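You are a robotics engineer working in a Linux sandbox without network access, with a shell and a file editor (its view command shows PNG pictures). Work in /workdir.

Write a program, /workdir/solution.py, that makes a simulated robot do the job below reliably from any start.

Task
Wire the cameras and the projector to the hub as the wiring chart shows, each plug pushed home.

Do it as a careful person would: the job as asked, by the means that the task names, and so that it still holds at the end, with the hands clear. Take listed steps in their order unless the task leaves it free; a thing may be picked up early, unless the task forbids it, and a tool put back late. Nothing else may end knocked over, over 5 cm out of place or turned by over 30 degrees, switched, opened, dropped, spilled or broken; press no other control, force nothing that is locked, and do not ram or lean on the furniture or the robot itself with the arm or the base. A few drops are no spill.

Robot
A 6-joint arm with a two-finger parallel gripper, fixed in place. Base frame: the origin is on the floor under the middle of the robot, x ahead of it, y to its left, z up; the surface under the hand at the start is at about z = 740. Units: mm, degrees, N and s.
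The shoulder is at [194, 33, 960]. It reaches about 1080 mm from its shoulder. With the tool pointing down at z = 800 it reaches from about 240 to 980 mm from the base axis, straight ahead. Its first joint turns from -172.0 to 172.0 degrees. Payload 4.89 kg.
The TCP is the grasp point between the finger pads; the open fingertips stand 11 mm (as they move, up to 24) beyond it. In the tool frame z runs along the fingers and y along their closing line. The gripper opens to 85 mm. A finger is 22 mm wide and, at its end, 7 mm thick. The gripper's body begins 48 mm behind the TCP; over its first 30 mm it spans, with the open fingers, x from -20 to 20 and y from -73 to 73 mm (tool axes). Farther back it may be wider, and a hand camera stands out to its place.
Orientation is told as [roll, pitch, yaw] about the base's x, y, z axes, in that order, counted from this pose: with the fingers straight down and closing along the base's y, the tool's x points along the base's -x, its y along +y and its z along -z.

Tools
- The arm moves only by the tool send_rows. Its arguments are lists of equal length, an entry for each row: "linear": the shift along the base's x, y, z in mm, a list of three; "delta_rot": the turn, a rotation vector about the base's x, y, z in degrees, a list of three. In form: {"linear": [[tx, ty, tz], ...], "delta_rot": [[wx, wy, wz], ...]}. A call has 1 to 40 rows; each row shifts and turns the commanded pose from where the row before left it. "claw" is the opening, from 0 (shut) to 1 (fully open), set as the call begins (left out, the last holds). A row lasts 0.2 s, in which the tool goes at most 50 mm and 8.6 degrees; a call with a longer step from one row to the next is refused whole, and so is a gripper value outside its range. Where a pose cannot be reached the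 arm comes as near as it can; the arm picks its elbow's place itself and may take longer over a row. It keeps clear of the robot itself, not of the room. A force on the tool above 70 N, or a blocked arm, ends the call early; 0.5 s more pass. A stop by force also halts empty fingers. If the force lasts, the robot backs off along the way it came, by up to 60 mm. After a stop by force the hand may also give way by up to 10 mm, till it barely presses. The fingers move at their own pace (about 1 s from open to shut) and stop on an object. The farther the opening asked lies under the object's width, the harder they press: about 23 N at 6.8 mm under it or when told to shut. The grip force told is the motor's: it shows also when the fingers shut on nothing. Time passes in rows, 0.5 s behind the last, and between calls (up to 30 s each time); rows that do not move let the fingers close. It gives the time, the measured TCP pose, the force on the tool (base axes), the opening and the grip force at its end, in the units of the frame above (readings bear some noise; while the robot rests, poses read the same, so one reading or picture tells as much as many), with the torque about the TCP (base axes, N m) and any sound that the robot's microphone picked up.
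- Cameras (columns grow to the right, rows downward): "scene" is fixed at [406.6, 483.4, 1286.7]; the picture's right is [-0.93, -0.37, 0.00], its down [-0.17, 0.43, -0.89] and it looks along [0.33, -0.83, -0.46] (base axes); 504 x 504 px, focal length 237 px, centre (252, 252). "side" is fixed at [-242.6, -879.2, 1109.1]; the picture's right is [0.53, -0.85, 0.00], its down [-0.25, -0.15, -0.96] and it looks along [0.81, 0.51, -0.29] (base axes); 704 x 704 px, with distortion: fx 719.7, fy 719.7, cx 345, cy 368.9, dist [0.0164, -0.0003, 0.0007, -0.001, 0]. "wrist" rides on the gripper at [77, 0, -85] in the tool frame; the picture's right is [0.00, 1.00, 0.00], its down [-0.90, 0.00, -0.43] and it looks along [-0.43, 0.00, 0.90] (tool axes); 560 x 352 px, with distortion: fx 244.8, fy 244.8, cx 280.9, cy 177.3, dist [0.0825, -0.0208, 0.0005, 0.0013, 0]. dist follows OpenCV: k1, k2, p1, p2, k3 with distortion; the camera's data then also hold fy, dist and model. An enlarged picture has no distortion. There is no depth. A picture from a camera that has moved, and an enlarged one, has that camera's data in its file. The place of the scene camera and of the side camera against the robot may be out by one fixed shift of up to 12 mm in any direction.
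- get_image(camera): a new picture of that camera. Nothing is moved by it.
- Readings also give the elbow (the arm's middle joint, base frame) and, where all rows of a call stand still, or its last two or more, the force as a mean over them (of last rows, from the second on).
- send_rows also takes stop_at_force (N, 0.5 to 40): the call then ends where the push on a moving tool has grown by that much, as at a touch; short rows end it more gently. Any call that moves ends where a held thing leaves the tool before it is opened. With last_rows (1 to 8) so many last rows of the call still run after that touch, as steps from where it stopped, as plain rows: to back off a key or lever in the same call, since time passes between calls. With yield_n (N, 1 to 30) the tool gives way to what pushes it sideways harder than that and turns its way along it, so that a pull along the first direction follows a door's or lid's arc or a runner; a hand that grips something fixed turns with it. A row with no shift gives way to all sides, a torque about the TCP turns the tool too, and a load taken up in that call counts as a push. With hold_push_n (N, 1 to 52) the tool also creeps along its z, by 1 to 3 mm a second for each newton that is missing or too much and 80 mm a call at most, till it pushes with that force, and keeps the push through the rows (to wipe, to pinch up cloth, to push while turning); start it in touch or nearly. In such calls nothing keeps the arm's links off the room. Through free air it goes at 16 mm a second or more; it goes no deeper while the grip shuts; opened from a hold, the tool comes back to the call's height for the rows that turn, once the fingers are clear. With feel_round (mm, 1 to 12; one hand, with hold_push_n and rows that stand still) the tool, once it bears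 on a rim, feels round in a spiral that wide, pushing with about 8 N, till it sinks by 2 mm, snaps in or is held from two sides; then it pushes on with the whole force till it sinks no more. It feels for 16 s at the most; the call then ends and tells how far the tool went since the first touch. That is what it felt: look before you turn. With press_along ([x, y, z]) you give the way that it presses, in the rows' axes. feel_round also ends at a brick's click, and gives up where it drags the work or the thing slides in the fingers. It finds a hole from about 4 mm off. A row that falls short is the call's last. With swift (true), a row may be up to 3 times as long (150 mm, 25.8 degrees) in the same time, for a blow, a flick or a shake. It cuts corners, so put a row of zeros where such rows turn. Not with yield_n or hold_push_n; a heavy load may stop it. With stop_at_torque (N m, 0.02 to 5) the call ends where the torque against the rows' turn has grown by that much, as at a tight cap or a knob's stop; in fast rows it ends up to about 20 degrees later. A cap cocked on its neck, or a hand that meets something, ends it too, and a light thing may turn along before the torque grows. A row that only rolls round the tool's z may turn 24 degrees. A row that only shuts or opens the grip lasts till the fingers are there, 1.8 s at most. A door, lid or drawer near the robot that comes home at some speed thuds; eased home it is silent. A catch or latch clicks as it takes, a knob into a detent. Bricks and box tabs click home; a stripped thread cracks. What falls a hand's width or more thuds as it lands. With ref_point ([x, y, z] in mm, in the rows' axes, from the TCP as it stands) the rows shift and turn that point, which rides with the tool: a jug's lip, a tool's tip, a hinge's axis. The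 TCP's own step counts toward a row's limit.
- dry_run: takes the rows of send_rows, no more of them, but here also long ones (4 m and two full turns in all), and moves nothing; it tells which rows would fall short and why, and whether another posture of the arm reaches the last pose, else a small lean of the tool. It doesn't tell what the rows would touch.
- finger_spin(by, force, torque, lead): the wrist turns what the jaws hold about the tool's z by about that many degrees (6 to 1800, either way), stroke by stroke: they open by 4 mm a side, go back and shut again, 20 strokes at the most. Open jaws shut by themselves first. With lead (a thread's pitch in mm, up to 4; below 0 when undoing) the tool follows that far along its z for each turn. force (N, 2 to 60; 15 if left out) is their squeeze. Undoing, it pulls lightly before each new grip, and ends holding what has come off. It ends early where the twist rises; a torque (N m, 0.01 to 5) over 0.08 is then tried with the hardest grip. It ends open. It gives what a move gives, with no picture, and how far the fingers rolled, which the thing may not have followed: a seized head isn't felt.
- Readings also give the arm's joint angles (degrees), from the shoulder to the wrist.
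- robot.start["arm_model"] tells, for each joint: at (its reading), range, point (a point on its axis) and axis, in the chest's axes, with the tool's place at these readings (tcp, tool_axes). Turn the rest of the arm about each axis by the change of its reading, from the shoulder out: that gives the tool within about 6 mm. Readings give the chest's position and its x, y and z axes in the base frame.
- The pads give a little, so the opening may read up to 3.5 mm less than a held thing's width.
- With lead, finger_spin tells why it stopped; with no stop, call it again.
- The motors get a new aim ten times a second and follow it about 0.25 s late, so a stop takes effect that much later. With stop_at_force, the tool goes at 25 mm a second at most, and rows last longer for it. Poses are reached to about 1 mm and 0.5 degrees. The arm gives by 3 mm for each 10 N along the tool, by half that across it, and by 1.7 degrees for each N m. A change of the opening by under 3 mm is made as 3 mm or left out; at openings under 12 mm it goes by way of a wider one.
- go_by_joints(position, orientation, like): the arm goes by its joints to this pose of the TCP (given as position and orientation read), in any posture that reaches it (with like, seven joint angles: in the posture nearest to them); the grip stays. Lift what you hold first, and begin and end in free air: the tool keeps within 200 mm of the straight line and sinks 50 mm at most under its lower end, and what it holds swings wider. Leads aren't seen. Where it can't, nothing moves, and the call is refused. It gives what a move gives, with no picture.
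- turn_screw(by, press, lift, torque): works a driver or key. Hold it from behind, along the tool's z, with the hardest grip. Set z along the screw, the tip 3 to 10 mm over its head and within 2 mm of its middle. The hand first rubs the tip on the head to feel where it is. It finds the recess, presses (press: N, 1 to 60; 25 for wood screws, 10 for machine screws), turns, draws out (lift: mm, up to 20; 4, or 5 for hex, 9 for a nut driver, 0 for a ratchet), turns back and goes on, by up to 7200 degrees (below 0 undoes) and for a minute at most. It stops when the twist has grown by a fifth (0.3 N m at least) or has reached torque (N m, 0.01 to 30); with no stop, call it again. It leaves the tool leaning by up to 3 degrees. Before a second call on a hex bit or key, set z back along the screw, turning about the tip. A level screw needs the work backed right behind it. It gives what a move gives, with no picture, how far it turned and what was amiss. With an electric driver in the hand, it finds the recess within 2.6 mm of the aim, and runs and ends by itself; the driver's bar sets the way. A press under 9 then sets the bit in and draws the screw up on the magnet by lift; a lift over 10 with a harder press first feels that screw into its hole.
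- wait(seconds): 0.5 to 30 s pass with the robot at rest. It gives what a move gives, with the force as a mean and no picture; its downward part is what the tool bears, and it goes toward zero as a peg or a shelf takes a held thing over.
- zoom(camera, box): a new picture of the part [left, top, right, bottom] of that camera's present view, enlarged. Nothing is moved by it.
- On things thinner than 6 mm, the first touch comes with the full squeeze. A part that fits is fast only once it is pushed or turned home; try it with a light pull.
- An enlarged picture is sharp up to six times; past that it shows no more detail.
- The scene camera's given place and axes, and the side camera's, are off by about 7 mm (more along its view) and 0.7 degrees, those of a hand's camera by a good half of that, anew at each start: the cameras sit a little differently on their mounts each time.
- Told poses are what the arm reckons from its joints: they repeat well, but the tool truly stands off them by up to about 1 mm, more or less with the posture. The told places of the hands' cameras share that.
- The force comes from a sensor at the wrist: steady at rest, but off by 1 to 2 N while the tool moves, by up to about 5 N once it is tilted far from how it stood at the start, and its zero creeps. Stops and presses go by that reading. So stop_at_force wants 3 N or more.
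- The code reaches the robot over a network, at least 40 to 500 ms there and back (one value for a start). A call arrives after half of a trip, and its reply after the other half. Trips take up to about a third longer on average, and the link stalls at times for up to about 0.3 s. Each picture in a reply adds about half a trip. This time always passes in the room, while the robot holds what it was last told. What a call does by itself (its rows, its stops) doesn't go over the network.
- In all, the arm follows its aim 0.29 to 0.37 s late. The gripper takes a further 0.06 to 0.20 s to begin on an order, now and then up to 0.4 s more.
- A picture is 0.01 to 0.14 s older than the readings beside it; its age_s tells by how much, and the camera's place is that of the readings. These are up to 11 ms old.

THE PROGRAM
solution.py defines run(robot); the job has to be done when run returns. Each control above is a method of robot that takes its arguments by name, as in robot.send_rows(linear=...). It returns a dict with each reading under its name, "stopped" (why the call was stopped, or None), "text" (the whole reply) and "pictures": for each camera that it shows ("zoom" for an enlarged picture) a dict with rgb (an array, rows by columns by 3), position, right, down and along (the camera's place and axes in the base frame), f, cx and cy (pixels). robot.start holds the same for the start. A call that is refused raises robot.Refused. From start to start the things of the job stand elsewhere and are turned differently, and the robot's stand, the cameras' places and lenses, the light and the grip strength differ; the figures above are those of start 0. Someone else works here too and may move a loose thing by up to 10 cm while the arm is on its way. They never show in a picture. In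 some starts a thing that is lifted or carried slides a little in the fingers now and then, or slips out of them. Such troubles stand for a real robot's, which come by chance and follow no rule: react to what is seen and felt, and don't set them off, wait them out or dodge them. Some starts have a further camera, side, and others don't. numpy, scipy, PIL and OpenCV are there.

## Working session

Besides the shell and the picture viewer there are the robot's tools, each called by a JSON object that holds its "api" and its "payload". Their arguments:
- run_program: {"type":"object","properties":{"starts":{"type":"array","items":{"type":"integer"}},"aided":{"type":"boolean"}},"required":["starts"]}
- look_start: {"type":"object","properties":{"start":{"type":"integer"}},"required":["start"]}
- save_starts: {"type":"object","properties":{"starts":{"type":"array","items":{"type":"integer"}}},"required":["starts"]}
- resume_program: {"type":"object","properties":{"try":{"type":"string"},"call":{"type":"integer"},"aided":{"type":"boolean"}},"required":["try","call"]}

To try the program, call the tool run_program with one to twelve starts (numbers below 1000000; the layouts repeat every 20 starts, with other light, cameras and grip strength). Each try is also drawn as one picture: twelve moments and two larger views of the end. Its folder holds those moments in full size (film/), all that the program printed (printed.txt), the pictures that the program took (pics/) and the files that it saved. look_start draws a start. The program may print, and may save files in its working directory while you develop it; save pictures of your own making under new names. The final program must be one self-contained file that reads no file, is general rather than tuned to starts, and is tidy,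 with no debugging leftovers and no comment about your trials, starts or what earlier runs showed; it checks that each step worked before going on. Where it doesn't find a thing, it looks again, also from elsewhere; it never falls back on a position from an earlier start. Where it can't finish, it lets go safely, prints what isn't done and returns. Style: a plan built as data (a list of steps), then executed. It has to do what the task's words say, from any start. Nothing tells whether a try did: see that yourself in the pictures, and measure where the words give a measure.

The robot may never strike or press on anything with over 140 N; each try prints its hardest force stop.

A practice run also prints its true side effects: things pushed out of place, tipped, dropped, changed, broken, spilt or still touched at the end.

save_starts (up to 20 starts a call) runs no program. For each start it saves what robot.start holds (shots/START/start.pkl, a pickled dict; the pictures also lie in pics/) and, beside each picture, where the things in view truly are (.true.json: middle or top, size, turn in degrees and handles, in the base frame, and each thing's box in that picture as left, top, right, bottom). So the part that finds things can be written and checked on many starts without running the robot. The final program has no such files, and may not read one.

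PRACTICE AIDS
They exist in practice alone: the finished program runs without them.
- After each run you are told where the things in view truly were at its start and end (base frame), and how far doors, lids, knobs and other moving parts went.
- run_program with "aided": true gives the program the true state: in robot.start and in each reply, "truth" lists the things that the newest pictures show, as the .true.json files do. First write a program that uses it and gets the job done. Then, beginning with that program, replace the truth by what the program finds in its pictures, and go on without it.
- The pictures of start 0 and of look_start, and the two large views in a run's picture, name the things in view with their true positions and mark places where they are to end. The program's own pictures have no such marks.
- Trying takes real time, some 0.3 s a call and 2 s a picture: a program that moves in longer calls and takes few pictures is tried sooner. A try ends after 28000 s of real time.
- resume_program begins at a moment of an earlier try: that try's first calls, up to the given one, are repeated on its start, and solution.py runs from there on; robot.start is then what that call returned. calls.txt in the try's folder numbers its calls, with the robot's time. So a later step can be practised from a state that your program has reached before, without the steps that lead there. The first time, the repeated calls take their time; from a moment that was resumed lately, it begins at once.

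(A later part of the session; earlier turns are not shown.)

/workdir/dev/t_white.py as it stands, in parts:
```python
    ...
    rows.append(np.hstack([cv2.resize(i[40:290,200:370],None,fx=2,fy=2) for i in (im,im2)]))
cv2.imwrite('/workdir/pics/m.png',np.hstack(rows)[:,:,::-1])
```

{"api": "run_program", "payload": {"starts": [272,273,274,275,276,277,278,279,280,281,282,283]}}

```text
start 272: the program ran to its end; ended at 1356 s after 785 calls; force stops 0; side effects: none; picture: runs/032_start272/film.png
truly, at the start (base frame, mm): blue lead middle [390.0, -434.0, 743.0]; blue plug middle [483.0, -363.0, 745.0], turned -64.0 degrees; blue plug middle [503.0, -404.0, 745.0], turned -64.0 degrees; yellow lead middle [386.0, -725.0, 743.0]; yellow plug middle [405.0, -607.0, 745.0], turned -20.0 degrees; yellow plug middle [448.0, -623.0, 745.0], turned -20.0 degrees; white lead middle [621.0, -323.0, 743.0]; white plug middle [638.0, -207.0, 746.0], turned -20.0 degrees; white plug middle [682.0, -223.0, 746.0], turned -20.0 degrees; red lead middle [482.0, -633.0, 743.0]; red plug middle [492.0, -516.0, 746.0], turned -15.0 degrees; red plug middle [536.0, -528.0, 746.0], turned -15.0 degrees; green lead middle [798.0, -336.0, 743.0]; green plug middle [814.0, -227.0, 745.0], turned -8.0 degrees; green plug middle [859.0, -233.0, 745.0], turned -8.0 degrees; purple lead middle [268.0, -663.0, 743.0]
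truly, at the end (base frame, mm): blue lead middle [664.0, -394.0, 765.0]; blue plug middle [823.0, -357.0, 785.0], turned -135.0 degrees; blue plug middle [629.0, -551.0, 785.0], turned -135.0 degrees; yellow lead middle [645.0, -428.0, 766.0]; yellow plug middle [603.0, -579.0, 785.0], turned -135.0 degrees; yellow plug middle [797.0, -386.0, 785.0], turned -135.0 degrees; white lead middle [583.0, -458.0, 761.0]; white plug middle [729.0, -450.0, 785.0], turned -135.0 degrees; white plug middle [575.0, -604.0, 785.0], turned -135.0 degrees; red lead middle [553.0, -485.0, 761.0]; red plug middle [698.0, -482.0, 785.0], turned -135.0 degrees; red plug middle [548.0, -631.0, 785.0], turned -135.0 degrees; green lead middle [407.0, -622.0, 762.0]; green plug middle [521.0, -658.0, 785.0], turned -135.0 degrees; green plug middle [426.0, -753.0, 785.0], turned -135.0 degrees; purple lead middle [370.0, -657.0, 761.0]
Done: all twelve plugs are home.

start 273: the program ran to its end; ended at 1198 s after 667 calls; force stops 0; side effects: none; picture: runs/032_start273/film.png
truly, at the start (base frame, mm): blue lead middle [437.0, -335.0, 743.0]; blue plug middle [505.0, -240.0, 745.0], turned -47.0 degrees; blue plug middle [537.0, -273.0, 745.0], turned -47.0 degrees; yellow lead middle [364.0, -660.0, 743.0]; yellow plug middle [433.0, -563.0, 745.0], turned -46.0 degrees; yellow plug middle [465.0, -596.0, 745.0], turned -46.0 degrees; white lead middle [600.0, -154.0, 743.0]; white plug middle [682.0, -71.0, 746.0], turned -56.0 degrees; white plug middle [708.0, -109.0, 746.0], turned -56.0 degrees; red lead middle [545.0, -462.0, 743.0]; red plug middle [566.0, -347.0, 746.0], turned -22.0 degrees; red plug middle [609.0, -364.0, 746.0], turned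 -22.0 degrees; green lead middle [713.0, -224.0, 743.0]; green plug middle [806.0, -153.0, 745.0], turned -64.0 degrees; green plug middle [826.0, -194.0, 745.0], turned -64.0 degrees; purple lead middle [251.0, -615.0, 743.0]
truly, at the end (base frame, mm): blue lead middle [664.0, -323.0, 764.0]; blue plug middle [822.0, -286.0, 785.0], turned -135.0 degrees; blue plug middle [629.0, -480.0, 785.0], turned -135.0 degrees; yellow lead middle [645.0, -358.0, 767.0]; yellow plug middle [604.0, -509.0, 785.0], turned -135.0 degrees; yellow plug middle [797.0, -315.0, 785.0], turned -135.0 degrees; white lead middle [584.0, -387.0, 762.0]; white plug middle [729.0, -380.0, 785.0], turned -135.0 degrees; white plug middle [575.0, -534.0, 785.0], turned -136.0 degrees; red lead middle [553.0, -415.0, 762.0]; red plug middle [698.0, -411.0, 785.0], turned -135.0 degrees; red plug middle [548.0, -561.0, 785.0], turned -135.0 degrees; green lead middle [399.0, -557.0, 763.0]; green plug middle [521.0, -588.0, 785.0], turned -135.0 degrees; green plug middle [426.0, -682.0, 785.0], turned -135.0 degrees; purple lead middle [369.0, -586.0, 762.0]
Done: all twelve plugs are home.

start 274: the program ran to its end; ended at 1219 s after 658 calls; force stops 0; side effects: none; picture: runs/032_start274/film.png
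truly, at the start (base frame, mm): blue lead middle [244.0, -495.0, 743.0]; blue plug middle [309.0, -408.0, 745.0], turned -51.0 degrees; blue plug middle [338.0, -444.0, 745.0], turned -51.0 degrees; yellow lead middle [217.0, -712.0, 743.0]; yellow plug middle [269.0, -605.0, 745.0], turned -37.0 degrees; yellow plug middle [305.0, -632.0, 745.0], turned -37.0 degrees; white lead middle [501.0, -241.0, 743.0]; white plug middle [574.0, -150.0, 746.0], turned -51.0 degrees; white plug middle [604.0, -186.0, 746.0], turned -51.0 degrees; red lead middle [416.0, -579.0, 743.0]; red plug middle [441.0, -468.0, 746.0], turned -16.0 degrees; red plug middle [485.0, -481.0, 746.0], turned -16.0 degrees; green lead middle [523.0, -419.0, 743.0]; green plug middle [590.0, -349.0, 745.0], turned -27.0 degrees; green plug middle [631.0, -370.0, 745.0], turned -27.0 degrees; purple lead middle [137.0, -660.0, 743.0]
truly, at the end (base frame, mm): blue lead middle [522.0, -394.0, 767.0]; blue plug middle [681.0, -357.0, 785.0], turned -135.0 degrees; blue plug middle [487.0, -551.0, 785.0], turned -135.0 degrees; yellow lead middle [495.0, -420.0, 766.0]; yellow plug middle [656.0, -386.0, 785.0], turned -135.0 degrees; yellow plug middle [462.0, -579.0, 785.0], turned -135.0 degrees; white lead middle [441.0, -459.0, 762.0]; white plug middle [588.0, -450.0, 785.0], turned -135.0 degrees; white plug middle [433.0, -605.0, 785.0], turned -135.0 degrees; red lead middle [414.0, -484.0, 760.0]; red plug middle [556.0, -482.0, 785.0], turned -135.0 degrees; red plug middle [407.0, -632.0, 785.0], turned -135.0 degrees; green lead middle [278.0, -617.0, 762.0]; green plug middle [380.0, -658.0, 785.0], turned -135.0 degrees; green plug middle [285.0, -753.0, 785.0], turned -135.0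 degrees; purple lead middle [229.0, -655.0, 762.0]
Done: all twelve plugs are home.

start 275: the program ran to its end; ended at 1428 s after 665 calls; force stops 0; side effects: none; picture: runs/032_start275/film.png
truly, at the start (base frame, mm): blue lead middle [398.0, -386.0, 743.0]; blue plug middle [456.0, -285.0, 745.0], turned -41.0 degrees; blue plug middle [491.0, -315.0, 745.0], turned -41.0 degrees; yellow lead middle [337.0, -680.0, 743.0]; yellow plug middle [365.0, -564.0, 745.0], turned -24.0 degrees; yellow plug middle [407.0, -582.0, 745.0], turned -24.0 degrees; white lead middle [592.0, -191.0, 744.0]; white plug middle [658.0, -95.0, 746.0], turned -46.0 degrees; white plug middle [690.0, -128.0, 746.0], turned -46.0 degrees; red lead middle [452.0, -501.0, 743.0]; red plug middle [542.0, -426.0, 746.0], turned -61.0 degrees; red plug middle [564.0, -466.0, 746.0], turned -61.0 degrees; green lead middle [670.0, -178.0, 743.0]; green plug middle [770.0, -119.0, 745.0], turned -71.0 degrees; green plug middle [785.0, -162.0, 745.0], turned -71.0 degrees; purple lead middle [212.0, -600.0, 743.0]
truly, at the end (base frame, mm): blue lead middle [664.0, -322.0, 764.0]; blue plug middle [822.0, -286.0, 784.0], turned -135.0 degrees; blue plug middle [629.0, -480.0, 785.0], turned -135.0 degrees; yellow lead middle [637.0, -350.0, 764.0]; yellow plug middle [797.0, -315.0, 785.0], turned -135.0 degrees; yellow plug middle [604.0, -509.0, 785.0], turned -135.0 degrees; white lead middle [584.0, -387.0, 761.0]; white plug middle [729.0, -380.0, 785.0], turned -135.0 degrees; white plug middle [575.0, -534.0, 785.0], turned -135.0 degrees; red lead middle [553.0, -415.0, 761.0]; red plug middle [698.0, -411.0, 785.0], turned -135.0 degrees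; red plug middle [548.0, -561.0, 785.0], turned -135.0 degrees; green lead middle [399.0, -557.0, 762.0]; green plug middle [521.0, -588.0, 785.0], turned -135.0 degrees; green plug middle [426.0, -682.0, 785.0], turned -135.0 degrees; purple lead middle [372.0, -584.0, 761.0]
Done: all twelve plugs are home.

start 276: the program ran to its end; ended at 1259 s after 679 calls; force stops 0; side effects: none; picture: runs/032_start276/film.png
truly, at the start (base frame, mm): blue lead middle [354.0, -559.0, 743.0]; blue plug middle [395.0, -449.0, 745.0], turned -32.0 degrees; blue plug middle [434.0, -473.0, 745.0], turned -32.0 degrees; yellow lead middle [306.0, -835.0, 743.0]; yellow plug middle [318.0, -718.0, 746.0], turned -12.0 degrees; yellow plug middle [363.0, -728.0, 745.0], turned -12.0 degrees; white lead middle [662.0, -325.0, 743.0]; white plug middle [753.0, -250.0, 746.0], turned -62.0 degrees; white plug middle [774.0, -291.0, 746.0], turned -62.0 degrees; red lead middle [393.0, -667.0, 743.0]; red plug middle [469.0, -595.0, 746.0], turned -38.0 degrees; red plug middle [505.0, -623.0, 746.0], turned -38.0 degrees; green lead middle [603.0, -548.0, 743.0]; green plug middle [637.0, -444.0, 745.0], turned -16.0 degrees; green plug middle [681.0, -457.0, 745.0], turned -16.0 degrees; purple lead middle [127.0, -691.0, 743.0]
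truly, at the end (base frame, mm): blue lead middle [594.0, -463.0, 765.0]; blue plug middle [752.0, -428.0, 785.0], turned -135.0 degrees; blue plug middle [558.0, -622.0, 785.0], turned -135.0 degrees; yellow lead middle [567.0, -490.0, 765.0]; yellow plug middle [726.0, -456.0, 785.0], turned -135.0 degrees; yellow plug middle [533.0, -650.0, 785.0], turned -135.0 degrees; white lead middle [511.0, -530.0, 762.0]; white plug middle [658.0, -521.0, 785.0], turned -134.0 degrees; white plug middle [504.0, -675.0, 785.0], turned -135.0 degrees; red lead middle [491.0, -550.0, 762.0]; red plug middle [627.0, -552.0, 785.0], turned -135.0 degrees; red plug middle [477.0, -702.0, 785.0], turned -135.0 degrees; green lead middle [340.0, -691.0, 761.0]; green plug middle [450.0, -729.0, 785.0], turned -135.0 degrees; green plug middle [356.0, -824.0, 785.0], turned -135.0 degrees; purple lead middle [301.0, -725.0, 761.0]
Done: all twelve plugs are home.

start 277: the program ran to its end; ended at 1243 s after 687 calls; force stops 0; side effects: none; picture: runs/032_start277/film.png
truly, at the start (base frame, mm): blue lead middle [430.0, -436.0, 743.0]; blue plug middle [445.0, -320.0, 745.0], turned -18.0 degrees; blue plug middle [488.0, -334.0, 745.0], turned -18.0 degrees; yellow lead middle [363.0, -738.0, 746.0]; yellow plug middle [381.0, -626.0, 745.0], turned -10.0 degrees; yellow plug middle [426.0, -635.0, 746.0], turned -10.0 degrees; white lead middle [645.0, -191.0, 743.0]; white plug middle [691.0, -98.0, 746.0], turned -18.0 degrees; white plug middle [735.0, -112.0, 746.0], turned -18.0 degrees; red lead middle [475.0, -553.0, 743.0]; red plug middle [552.0, -467.0, 746.0], turned -48.0 degrees; red plug middle [583.0, -501.0, 746.0], turned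 -48.0 degrees; green lead middle [631.0, -271.0, 743.0]; green plug middle [721.0, -197.0, 745.0], turned -62.0 degrees; green plug middle [743.0, -237.0, 745.0], turned -62.0 degrees; purple lead middle [298.0, -610.0, 743.0]
truly, at the end (base frame, mm): blue lead middle [664.0, -323.0, 765.0]; blue plug middle [822.0, -287.0, 785.0], turned -135.0 degrees; blue plug middle [629.0, -480.0, 785.0], turned -135.0 degrees; yellow lead middle [651.0, -352.0, 773.0]; yellow plug middle [603.0, -509.0, 785.0], turned -135.0 degrees; yellow plug middle [797.0, -315.0, 785.0], turned -135.0 degrees; white lead middle [590.0, -383.0, 761.0]; white plug middle [729.0, -380.0, 785.0], turned -135.0 degrees; white plug middle [575.0, -534.0, 785.0], turned -135.0 degrees; red lead middle [555.0, -414.0, 761.0]; red plug middle [698.0, -411.0, 785.0], turned -135.0 degrees; red plug middle [548.0, -561.0, 785.0], turned -135.0 degrees; green lead middle [399.0, -557.0, 763.0]; green plug middle [521.0, -588.0, 785.0], turned -135.0 degrees; green plug middle [427.0, -682.0, 785.0], turned -135.0 degrees; purple lead middle [371.0, -584.0, 762.0]
Done: all twelve plugs are home.

start 278: the program ran to its end; ended at 1181 s after 677 calls; force stops 0; side effects: none; picture: runs/032_start278/film.png
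truly, at the start (base frame, mm): blue lead middle [484.0, -528.0, 744.0]; blue plug middle [511.0, -412.0, 745.0], turned -22.0 degrees; blue plug middle [553.0, -436.0, 748.0], turned -25.0 degrees; yellow lead middle [399.0, -808.0, 743.0]; yellow plug middle [442.0, -697.0, 746.0], turned -31.0 degrees; yellow plug middle [481.0, -720.0, 745.0], turned -31.0 degrees; white lead middle [595.0, -306.0, 743.0]; white plug middle [697.0, -250.0, 746.0], turned -73.0 degrees; white plug middle [711.0, -294.0, 746.0], turned -73.0 degrees; red lead middle [461.0, -657.0, 744.0]; red plug middle [485.0, -543.0, 746.0], turned -24.0 degrees; red plug middle [530.0, -560.0, 746.0], turned -24.0 degrees; green lead middle [571.0, -469.0, 743.0]; green plug middle [652.0, -385.0, 745.0], turned -55.0 degrees; green plug middle [678.0, -423.0, 745.0], turned -56.0 degrees; purple lead middle [264.0, -749.0, 743.0]
truly, at the end (base frame, mm): blue lead middle [662.0, -465.0, 766.0]; blue plug middle [822.0, -428.0, 785.0], turned -135.0 degrees; blue plug middle [628.0, -622.0, 785.0], turned -135.0 degrees; yellow lead middle [641.0, -492.0, 770.0]; yellow plug middle [603.0, -650.0, 785.0], turned -135.0 degrees; yellow plug middle [797.0, -457.0, 785.0], turned 45.0 degrees; white lead middle [583.0, -529.0, 762.0]; white plug middle [729.0, -521.0, 785.0], turned -135.0 degrees; white plug middle [575.0, -675.0, 785.0], turned -135.0 degrees; red lead middle [554.0, -556.0, 761.0]; red plug middle [698.0, -553.0, 785.0], turned -135.0 degrees; red plug middle [548.0, -702.0, 785.0], turned -135.0 degrees; green lead middle [400.0, -698.0, 761.0]; green plug middle [521.0, -729.0, 785.0], turned -135.0 degrees; green plug middle [426.0, -824.0, 785.0], turned -135.0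 degrees; purple lead middle [372.0, -725.0, 761.0]
Done: all twelve plugs are home.

start 279: the program ran to its end; ended at 1505 s after 787 calls; force stops 0; side effects: none; picture: runs/032_start279/film.png
truly, at the start (base frame, mm): blue lead middle [196.0, -413.0, 743.0]; blue plug middle [298.0, -355.0, 745.0], turned -72.0 degrees; blue plug middle [312.0, -399.0, 745.0], turned -72.0 degrees; yellow lead middle [155.0, -709.0, 743.0]; yellow plug middle [183.0, -593.0, 745.0], turned -25.0 degrees; yellow plug middle [225.0, -612.0, 746.0], turned -25.0 degrees; white lead middle [406.0, -367.0, 743.0]; white plug middle [471.0, -270.0, 746.0], turned -45.0 degrees; white plug middle [503.0, -303.0, 746.0], turned -45.0 degrees; red lead middle [252.0, -547.0, 743.0]; red plug middle [340.0, -509.0, 746.0], turned -76.0 degrees; red plug middle [351.0, -553.0, 746.0], turned -76.0 degrees; green lead middle [610.0, -348.0, 795.0]; green plug middle [665.0, -279.0, 745.0], turned -54.0 degrees; green plug middle [693.0, -316.0, 745.0], turned -54.0 degrees; purple lead middle [34.0, -623.0, 743.0]
truly, at the end (base frame, mm): blue lead middle [451.0, -393.0, 766.0]; blue plug middle [610.0, -357.0, 785.0], turned -135.0 degrees; blue plug middle [416.0, -551.0, 785.0], turned -135.0 degrees; yellow lead middle [424.0, -421.0, 765.0]; yellow plug middle [585.0, -386.0, 785.0], turned -135.0 degrees; yellow plug middle [391.0, -579.0, 785.0], turned -135.0 degrees; white lead middle [371.0, -459.0, 761.0]; white plug middle [517.0, -450.0, 785.0], turned -135.0 degrees; white plug middle [362.0, -605.0, 785.0], turned -135.0 degrees; red lead middle [362.0, -492.0, 764.0]; red plug middle [486.0, -482.0, 785.0], turned -135.0 degrees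; red plug middle [336.0, -631.0, 786.0], turned -135.0 degrees; green lead middle [202.0, -631.0, 788.0]; green plug middle [214.0, -753.0, 785.0], turned -135.0 degrees; green plug middle [309.0, -658.0, 785.0], turned -135.0 degrees; purple lead middle [158.0, -656.0, 761.0]
Trouble: the lead has slipped out of the fingers
Done: all twelve plugs are home.

start 280: the program ran to its end; ended at 1233 s after 671 calls; force stops 0; side effects: none; picture: runs/032_start280/film.png
truly, at the start (base frame, mm): blue lead middle [397.0, -511.0, 743.0]; blue plug middle [408.0, -395.0, 745.0], turned -16.0 degrees; blue plug middle [452.0, -408.0, 745.0], turned -16.0 degrees; yellow lead middle [264.0, -729.0, 743.0]; yellow plug middle [342.0, -640.0, 745.0], turned -53.0 degrees; yellow plug middle [377.0, -681.0, 745.0], turned -59.0 degrees; white lead middle [616.0, -237.0, 743.0]; white plug middle [667.0, -132.0, 746.0], turned -37.0 degrees; white plug middle [704.0, -160.0, 746.0], turned -37.0 degrees; red lead middle [459.0, -445.0, 747.0]; red plug middle [545.0, -366.0, 746.0], turned -59.0 degrees; red plug middle [568.0, -405.0, 746.0], turned -59.0 degrees; green lead middle [681.0, -313.0, 743.0]; green plug middle [744.0, -215.0, 745.0], turned -44.0 degrees; green plug middle [777.0, -246.0, 745.0], turned -44.0 degrees; purple lead middle [291.0, -647.0, 743.0]
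truly, at the end (base frame, mm): blue lead middle [629.0, -357.0, 766.0]; blue plug middle [787.0, -322.0, 785.0], turned -135.0 degrees; blue plug middle [593.0, -515.0, 785.0], turned -135.0 degrees; yellow lead middle [606.0, -386.0, 772.0]; yellow plug middle [568.0, -544.0, 785.0], turned -135.0 degrees; yellow plug middle [762.0, -350.0, 785.0], turned 45.0 degrees; white lead middle [547.0, -423.0, 763.0]; white plug middle [694.0, -415.0, 785.0], turned -135.0 degrees; white plug middle [539.0, -569.0, 785.0], turned -135.0 degrees; red lead middle [517.0, -450.0, 761.0]; red plug middle [663.0, -446.0, 785.0], turned -135.0 degrees; red plug middle [513.0, -596.0, 785.0], turned -135.0 degrees; green lead middle [362.0, -595.0, 762.0]; green plug middle [486.0, -623.0, 785.0], turned -135.0 degrees; green plug middle [391.0, -718.0, 785.0], turned -135.0 degrees; purple lead middle [336.0, -619.0, 761.0]
Done: all twelve plugs are home.

start 281: the program ran to its end; ended at 1277 s after 665 calls; force stops 0; side effects: none; picture: runs/032_start281/film.png
truly, at the start (base frame, mm): blue lead middle [275.0, -456.0, 743.0]; blue plug middle [356.0, -372.0, 745.0], turned -55.0 degrees; blue plug middle [382.0, -409.0, 745.0], turned -55.0 degrees; yellow lead middle [244.0, -727.0, 743.0]; yellow plug middle [319.0, -635.0, 745.0], turned -50.0 degrees; yellow plug middle [349.0, -670.0, 745.0], turned -50.0 degrees; white lead middle [433.0, -261.0, 743.0]; white plug middle [532.0, -199.0, 746.0], turned -69.0 degrees; white plug middle [549.0, -242.0, 746.0], turned -69.0 degrees; red lead middle [322.0, -582.0, 743.0]; red plug middle [354.0, -482.0, 746.0], turned -9.0 degrees; red plug middle [400.0, -489.0, 746.0], turned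 -9.0 degrees; green lead middle [465.0, -418.0, 743.0]; green plug middle [526.0, -317.0, 745.0], turned -46.0 degrees; green plug middle [558.0, -350.0, 745.0], turned -46.0 degrees; purple lead middle [56.0, -641.0, 743.0]
truly, at the end (base frame, mm): blue lead middle [485.0, -429.0, 767.0]; blue plug middle [646.0, -392.0, 785.0], turned -135.0 degrees; blue plug middle [452.0, -586.0, 785.0], turned -135.0 degrees; yellow lead middle [464.0, -457.0, 773.0]; yellow plug middle [427.0, -615.0, 785.0], turned -135.0 degrees; yellow plug middle [620.0, -421.0, 785.0], turned 46.0 degrees; white lead middle [406.0, -494.0, 762.0]; white plug middle [552.0, -486.0, 785.0], turned -135.0 degrees; white plug middle [398.0, -640.0, 785.0], turned -135.0 degrees; red lead middle [384.0, -515.0, 762.0]; red plug middle [521.0, -517.0, 785.0], turned -135.0 degrees; red plug middle [371.0, -667.0, 785.0], turned -135.0 degrees; green lead middle [220.0, -665.0, 762.0]; green plug middle [344.0, -694.0, 785.0], turned -135.0 degrees; green plug middle [249.0, -789.0, 785.0], turned -135.0 degrees; purple lead middle [193.0, -692.0, 762.0]
Done: all twelve plugs are home.

start 282: the program ran to its end; ended at 1600 s after 679 calls; force stops 0; side effects: none; picture: runs/032_start282/film.png
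truly, at the start (base frame, mm): blue lead middle [446.0, -477.0, 743.0]; blue plug middle [463.0, -355.0, 745.0], turned -17.0 degrees; blue plug middle [504.0, -385.0, 745.0], turned -14.0 degrees; yellow lead middle [346.0, -692.0, 743.0]; yellow plug middle [429.0, -606.0, 745.0], turned -55.0 degrees; yellow plug middle [455.0, -644.0, 745.0], turned -55.0 degrees; white lead middle [659.0, -265.0, 743.0]; white plug middle [695.0, -155.0, 746.0], turned -28.0 degrees; white plug middle [735.0, -176.0, 746.0], turned -28.0 degrees; red lead middle [449.0, -559.0, 756.0]; red plug middle [535.0, -481.0, 746.0], turned 169.0 degrees; red plug middle [562.0, -533.0, 746.0], turned -49.0 degrees; green lead middle [631.0, -343.0, 744.0]; green plug middle [730.0, -280.0, 746.0], turned -68.0 degrees; green plug middle [744.0, -322.0, 745.0], turned -65.0 degrees; purple lead middle [209.0, -703.0, 742.0]
truly, at the end (base frame, mm): blue lead middle [665.0, -392.0, 766.0]; blue plug middle [822.0, -357.0, 785.0], turned -135.0 degrees; blue plug middle [629.0, -551.0, 785.0], turned -135.0 degrees; yellow lead middle [636.0, -420.0, 766.0]; yellow plug middle [797.0, -386.0, 785.0], turned -135.0 degrees; yellow plug middle [603.0, -579.0, 785.0], turned -135.0 degrees; white lead middle [583.0, -457.0, 763.0]; white plug middle [729.0, -450.0, 785.0], turned -134.0 degrees; white plug middle [575.0, -604.0, 785.0], turned -136.0 degrees; red lead middle [555.0, -486.0, 760.0]; red plug middle [698.0, -482.0, 785.0], turned 8.0 degrees; red plug middle [548.0, -632.0, 785.0], turned -135.0 degrees; green lead middle [399.0, -628.0, 762.0]; green plug middle [521.0, -658.0, 785.0], turned -135.0 degrees; green plug middle [426.0, -753.0, 785.0], turned -135.0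 degrees; purple lead middle [371.0, -655.0, 762.0]
Done: all twelve plugs are home.

start 283: the program ran to its end; ended at 1323 s after 709 calls; force stops 0; side effects: none; picture: runs/032_start283/film.png
truly, at the start (base frame, mm): blue lead middle [596.0, -453.0, 744.0]; blue plug middle [666.0, -363.0, 746.0], turned -53.0 degrees; blue plug middle [702.0, -394.0, 745.0], turned -49.0 degrees; yellow lead middle [335.0, -675.0, 744.0]; yellow plug middle [449.0, -625.0, 745.0], turned -76.0 degrees; yellow plug middle [450.0, -675.0, 745.0], turned -75.0 degrees; white lead middle [757.0, -295.0, 744.0]; white plug middle [796.0, -186.0, 746.0], turned -34.0 degrees; white plug middle [837.0, -209.0, 746.0], turned -33.0 degrees; red lead middle [457.0, -553.0, 743.0]; red plug middle [529.0, -460.0, 746.0], turned -49.0 degrees; red plug middle [559.0, -495.0, 746.0], turned -49.0 degrees; green lead middle [669.0, -352.0, 743.0]; green plug middle [718.0, -247.0, 745.0], turned -37.0 degrees; green plug middle [757.0, -275.0, 745.0], turned -35.0 degrees; purple lead middle [246.0, -716.0, 743.0]
truly, at the end (base frame, mm): blue lead middle [666.0, -393.0, 763.0]; blue plug middle [822.0, -357.0, 785.0], turned -135.0 degrees; blue plug middle [629.0, -551.0, 785.0], turned -135.0 degrees; yellow lead middle [638.0, -418.0, 765.0]; yellow plug middle [797.0, -386.0, 785.0], turned -135.0 degrees; yellow plug middle [603.0, -580.0, 785.0], turned -135.0 degrees; white lead middle [583.0, -458.0, 761.0]; white plug middle [729.0, -450.0, 785.0], turned -135.0 degrees; white plug middle [575.0, -605.0, 785.0], turned -135.0 degrees; red lead middle [561.0, -502.0, 758.0]; red plug middle [548.0, -632.0, 785.0], turned -135.0 degrees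; red plug middle [698.0, -482.0, 785.0], turned -135.0 degrees; green lead middle [399.0, -628.0, 762.0]; green plug middle [521.0, -658.0, 785.0], turned -135.0 degrees; green plug middle [426.0, -753.0, 785.0], turned -135.0 degrees; purple lead middle [369.0, -657.0, 761.0]
Done: all twelve plugs are home.
```

```bash
cd /workdir; md5sum solution.py; ls runs/032_start282; ls runs/032_start282/pics | tail -6; tail -5 runs/032_start282/calls.txt | cut -c1-200; cat > dev/ends.py <<'E'
import sys,glob,cv2,numpy as np
rows=[]
for r in sys.argv[1:]:
    f=sorted(glob.glob('runs/%s/pics/*zoom*.png'%r),key=lambda s:int(s.split('/')[-1].split('_')[0]))[-12:]
    ims=[]
    for p in f:
        im=cv2.imread(p); h,w=im.shape[:2]
        c=im[int(.08*h):int(.95*h),int(w/2-.30*h):int(w/2+.30*h)]
        ims.append(cv2.resize(c,(104,150),interpolation=cv2.INTER_AREA))
    row=np.hstack(ims); cv2.putText(row,r[-3:],(2,14),0,0.5,(0,0,255),1); rows.append(row)
cv2.imwrite('pics/m.png',np.vstack(rows))
E
python3 dev/ends.py $(cd runs; ls -d 032_*| head -6); cp pics/m.png pics/m1.png; python3 dev/ends.py $(cd runs; ls -d 032_*| tail -6)
```

```text
9feecd796cc00278ee69530ee04a52ab  solution.py
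calls.txt
film
film.png
pics
printed.txt
solution.py
734_zoom.json
734_zoom.png
737_zoom.json
737_zoom.png
740_zoom.json
740_zoom.png
675 1591.9 s send_rows
676 1593.4 s wait
677 1593.9 s zoom
678 1597.7 s send_rows
679 1599.2 s wait
```

View /workdir/pics/m1.png

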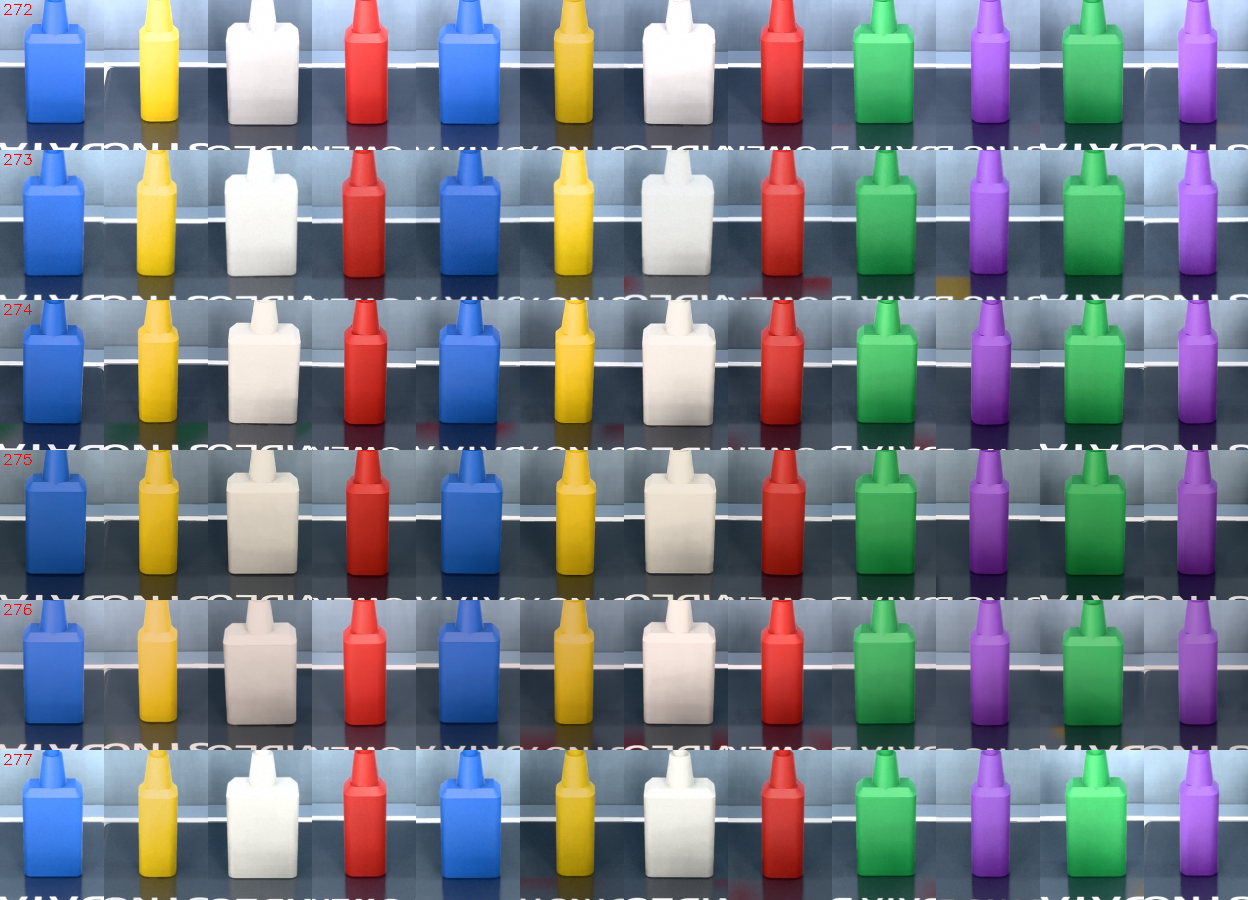

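View /workdir/pics/m.png

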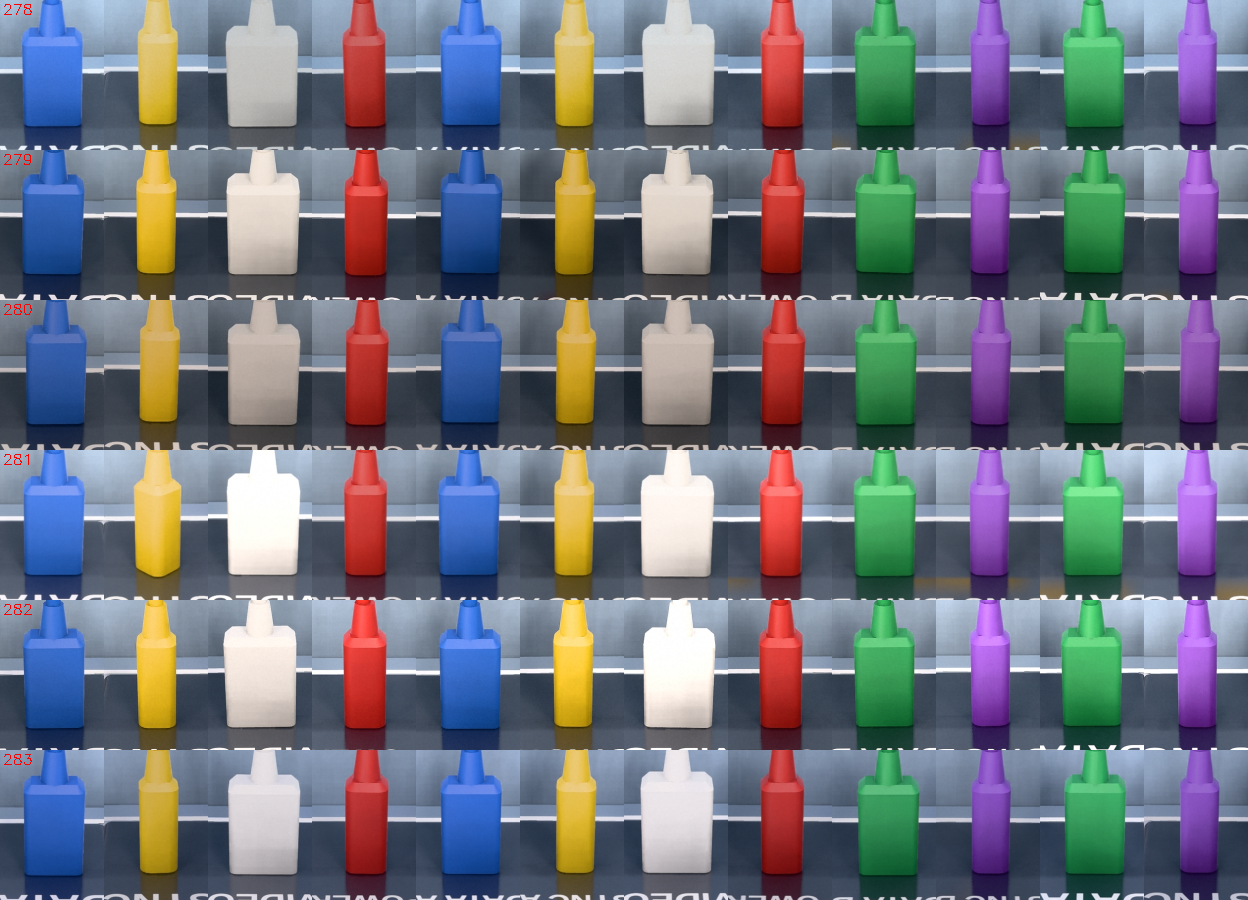

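View /workdir/runs/032_start279/film.png

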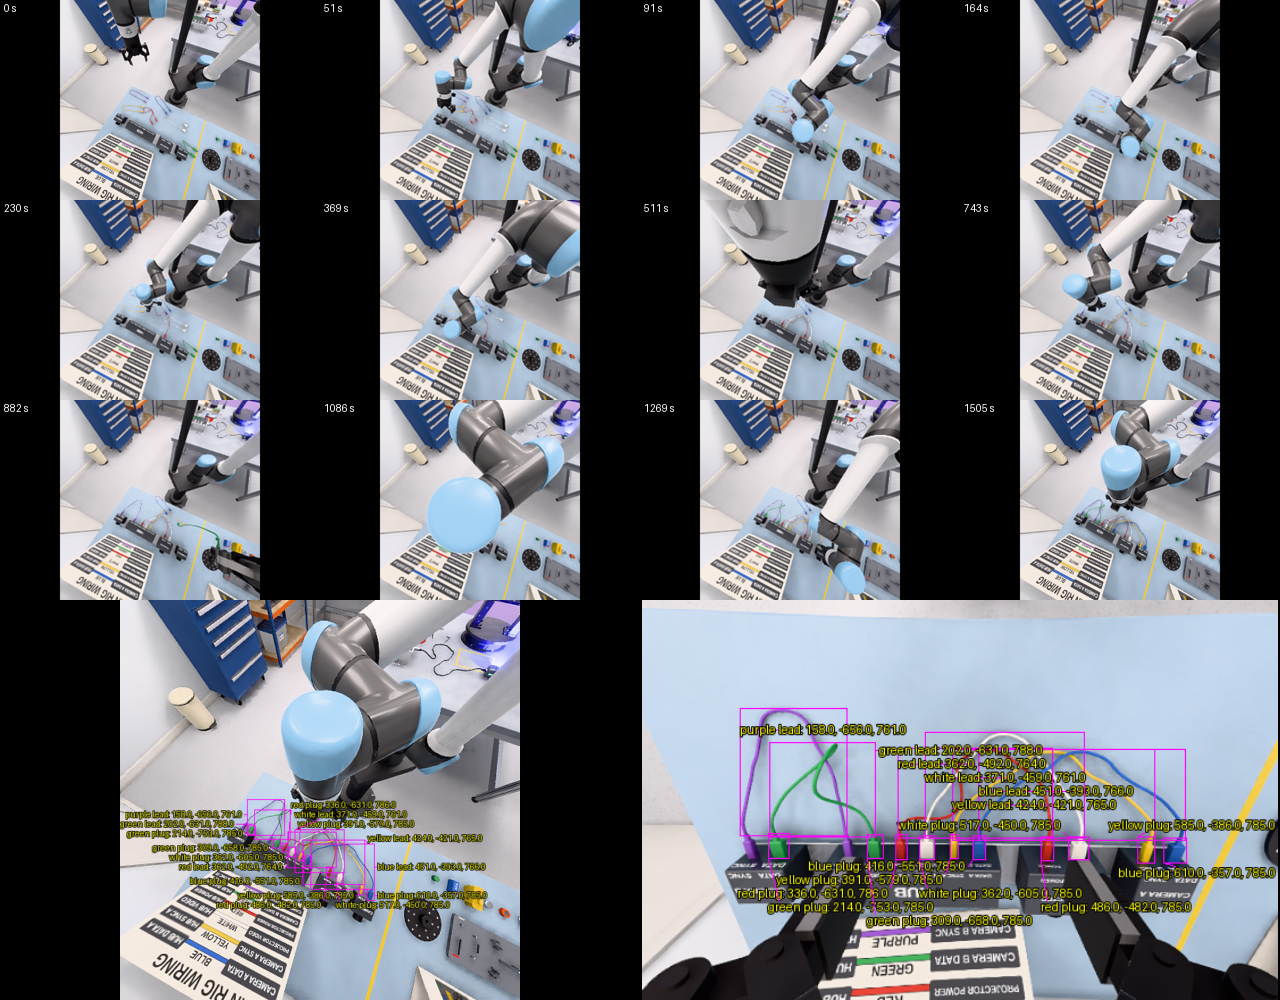

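```bash
cd /workdir; sed -n 1,3p runs/032_start279/calls.txt; cat runs/032_start279/printed.txt
```

```text
1 5.1 s send_rows
2 5.3 s get_image
3 8.5 s send_rows
Trouble: the lead has slipped out of the fingers
Done: all twelve plugs are home.
```

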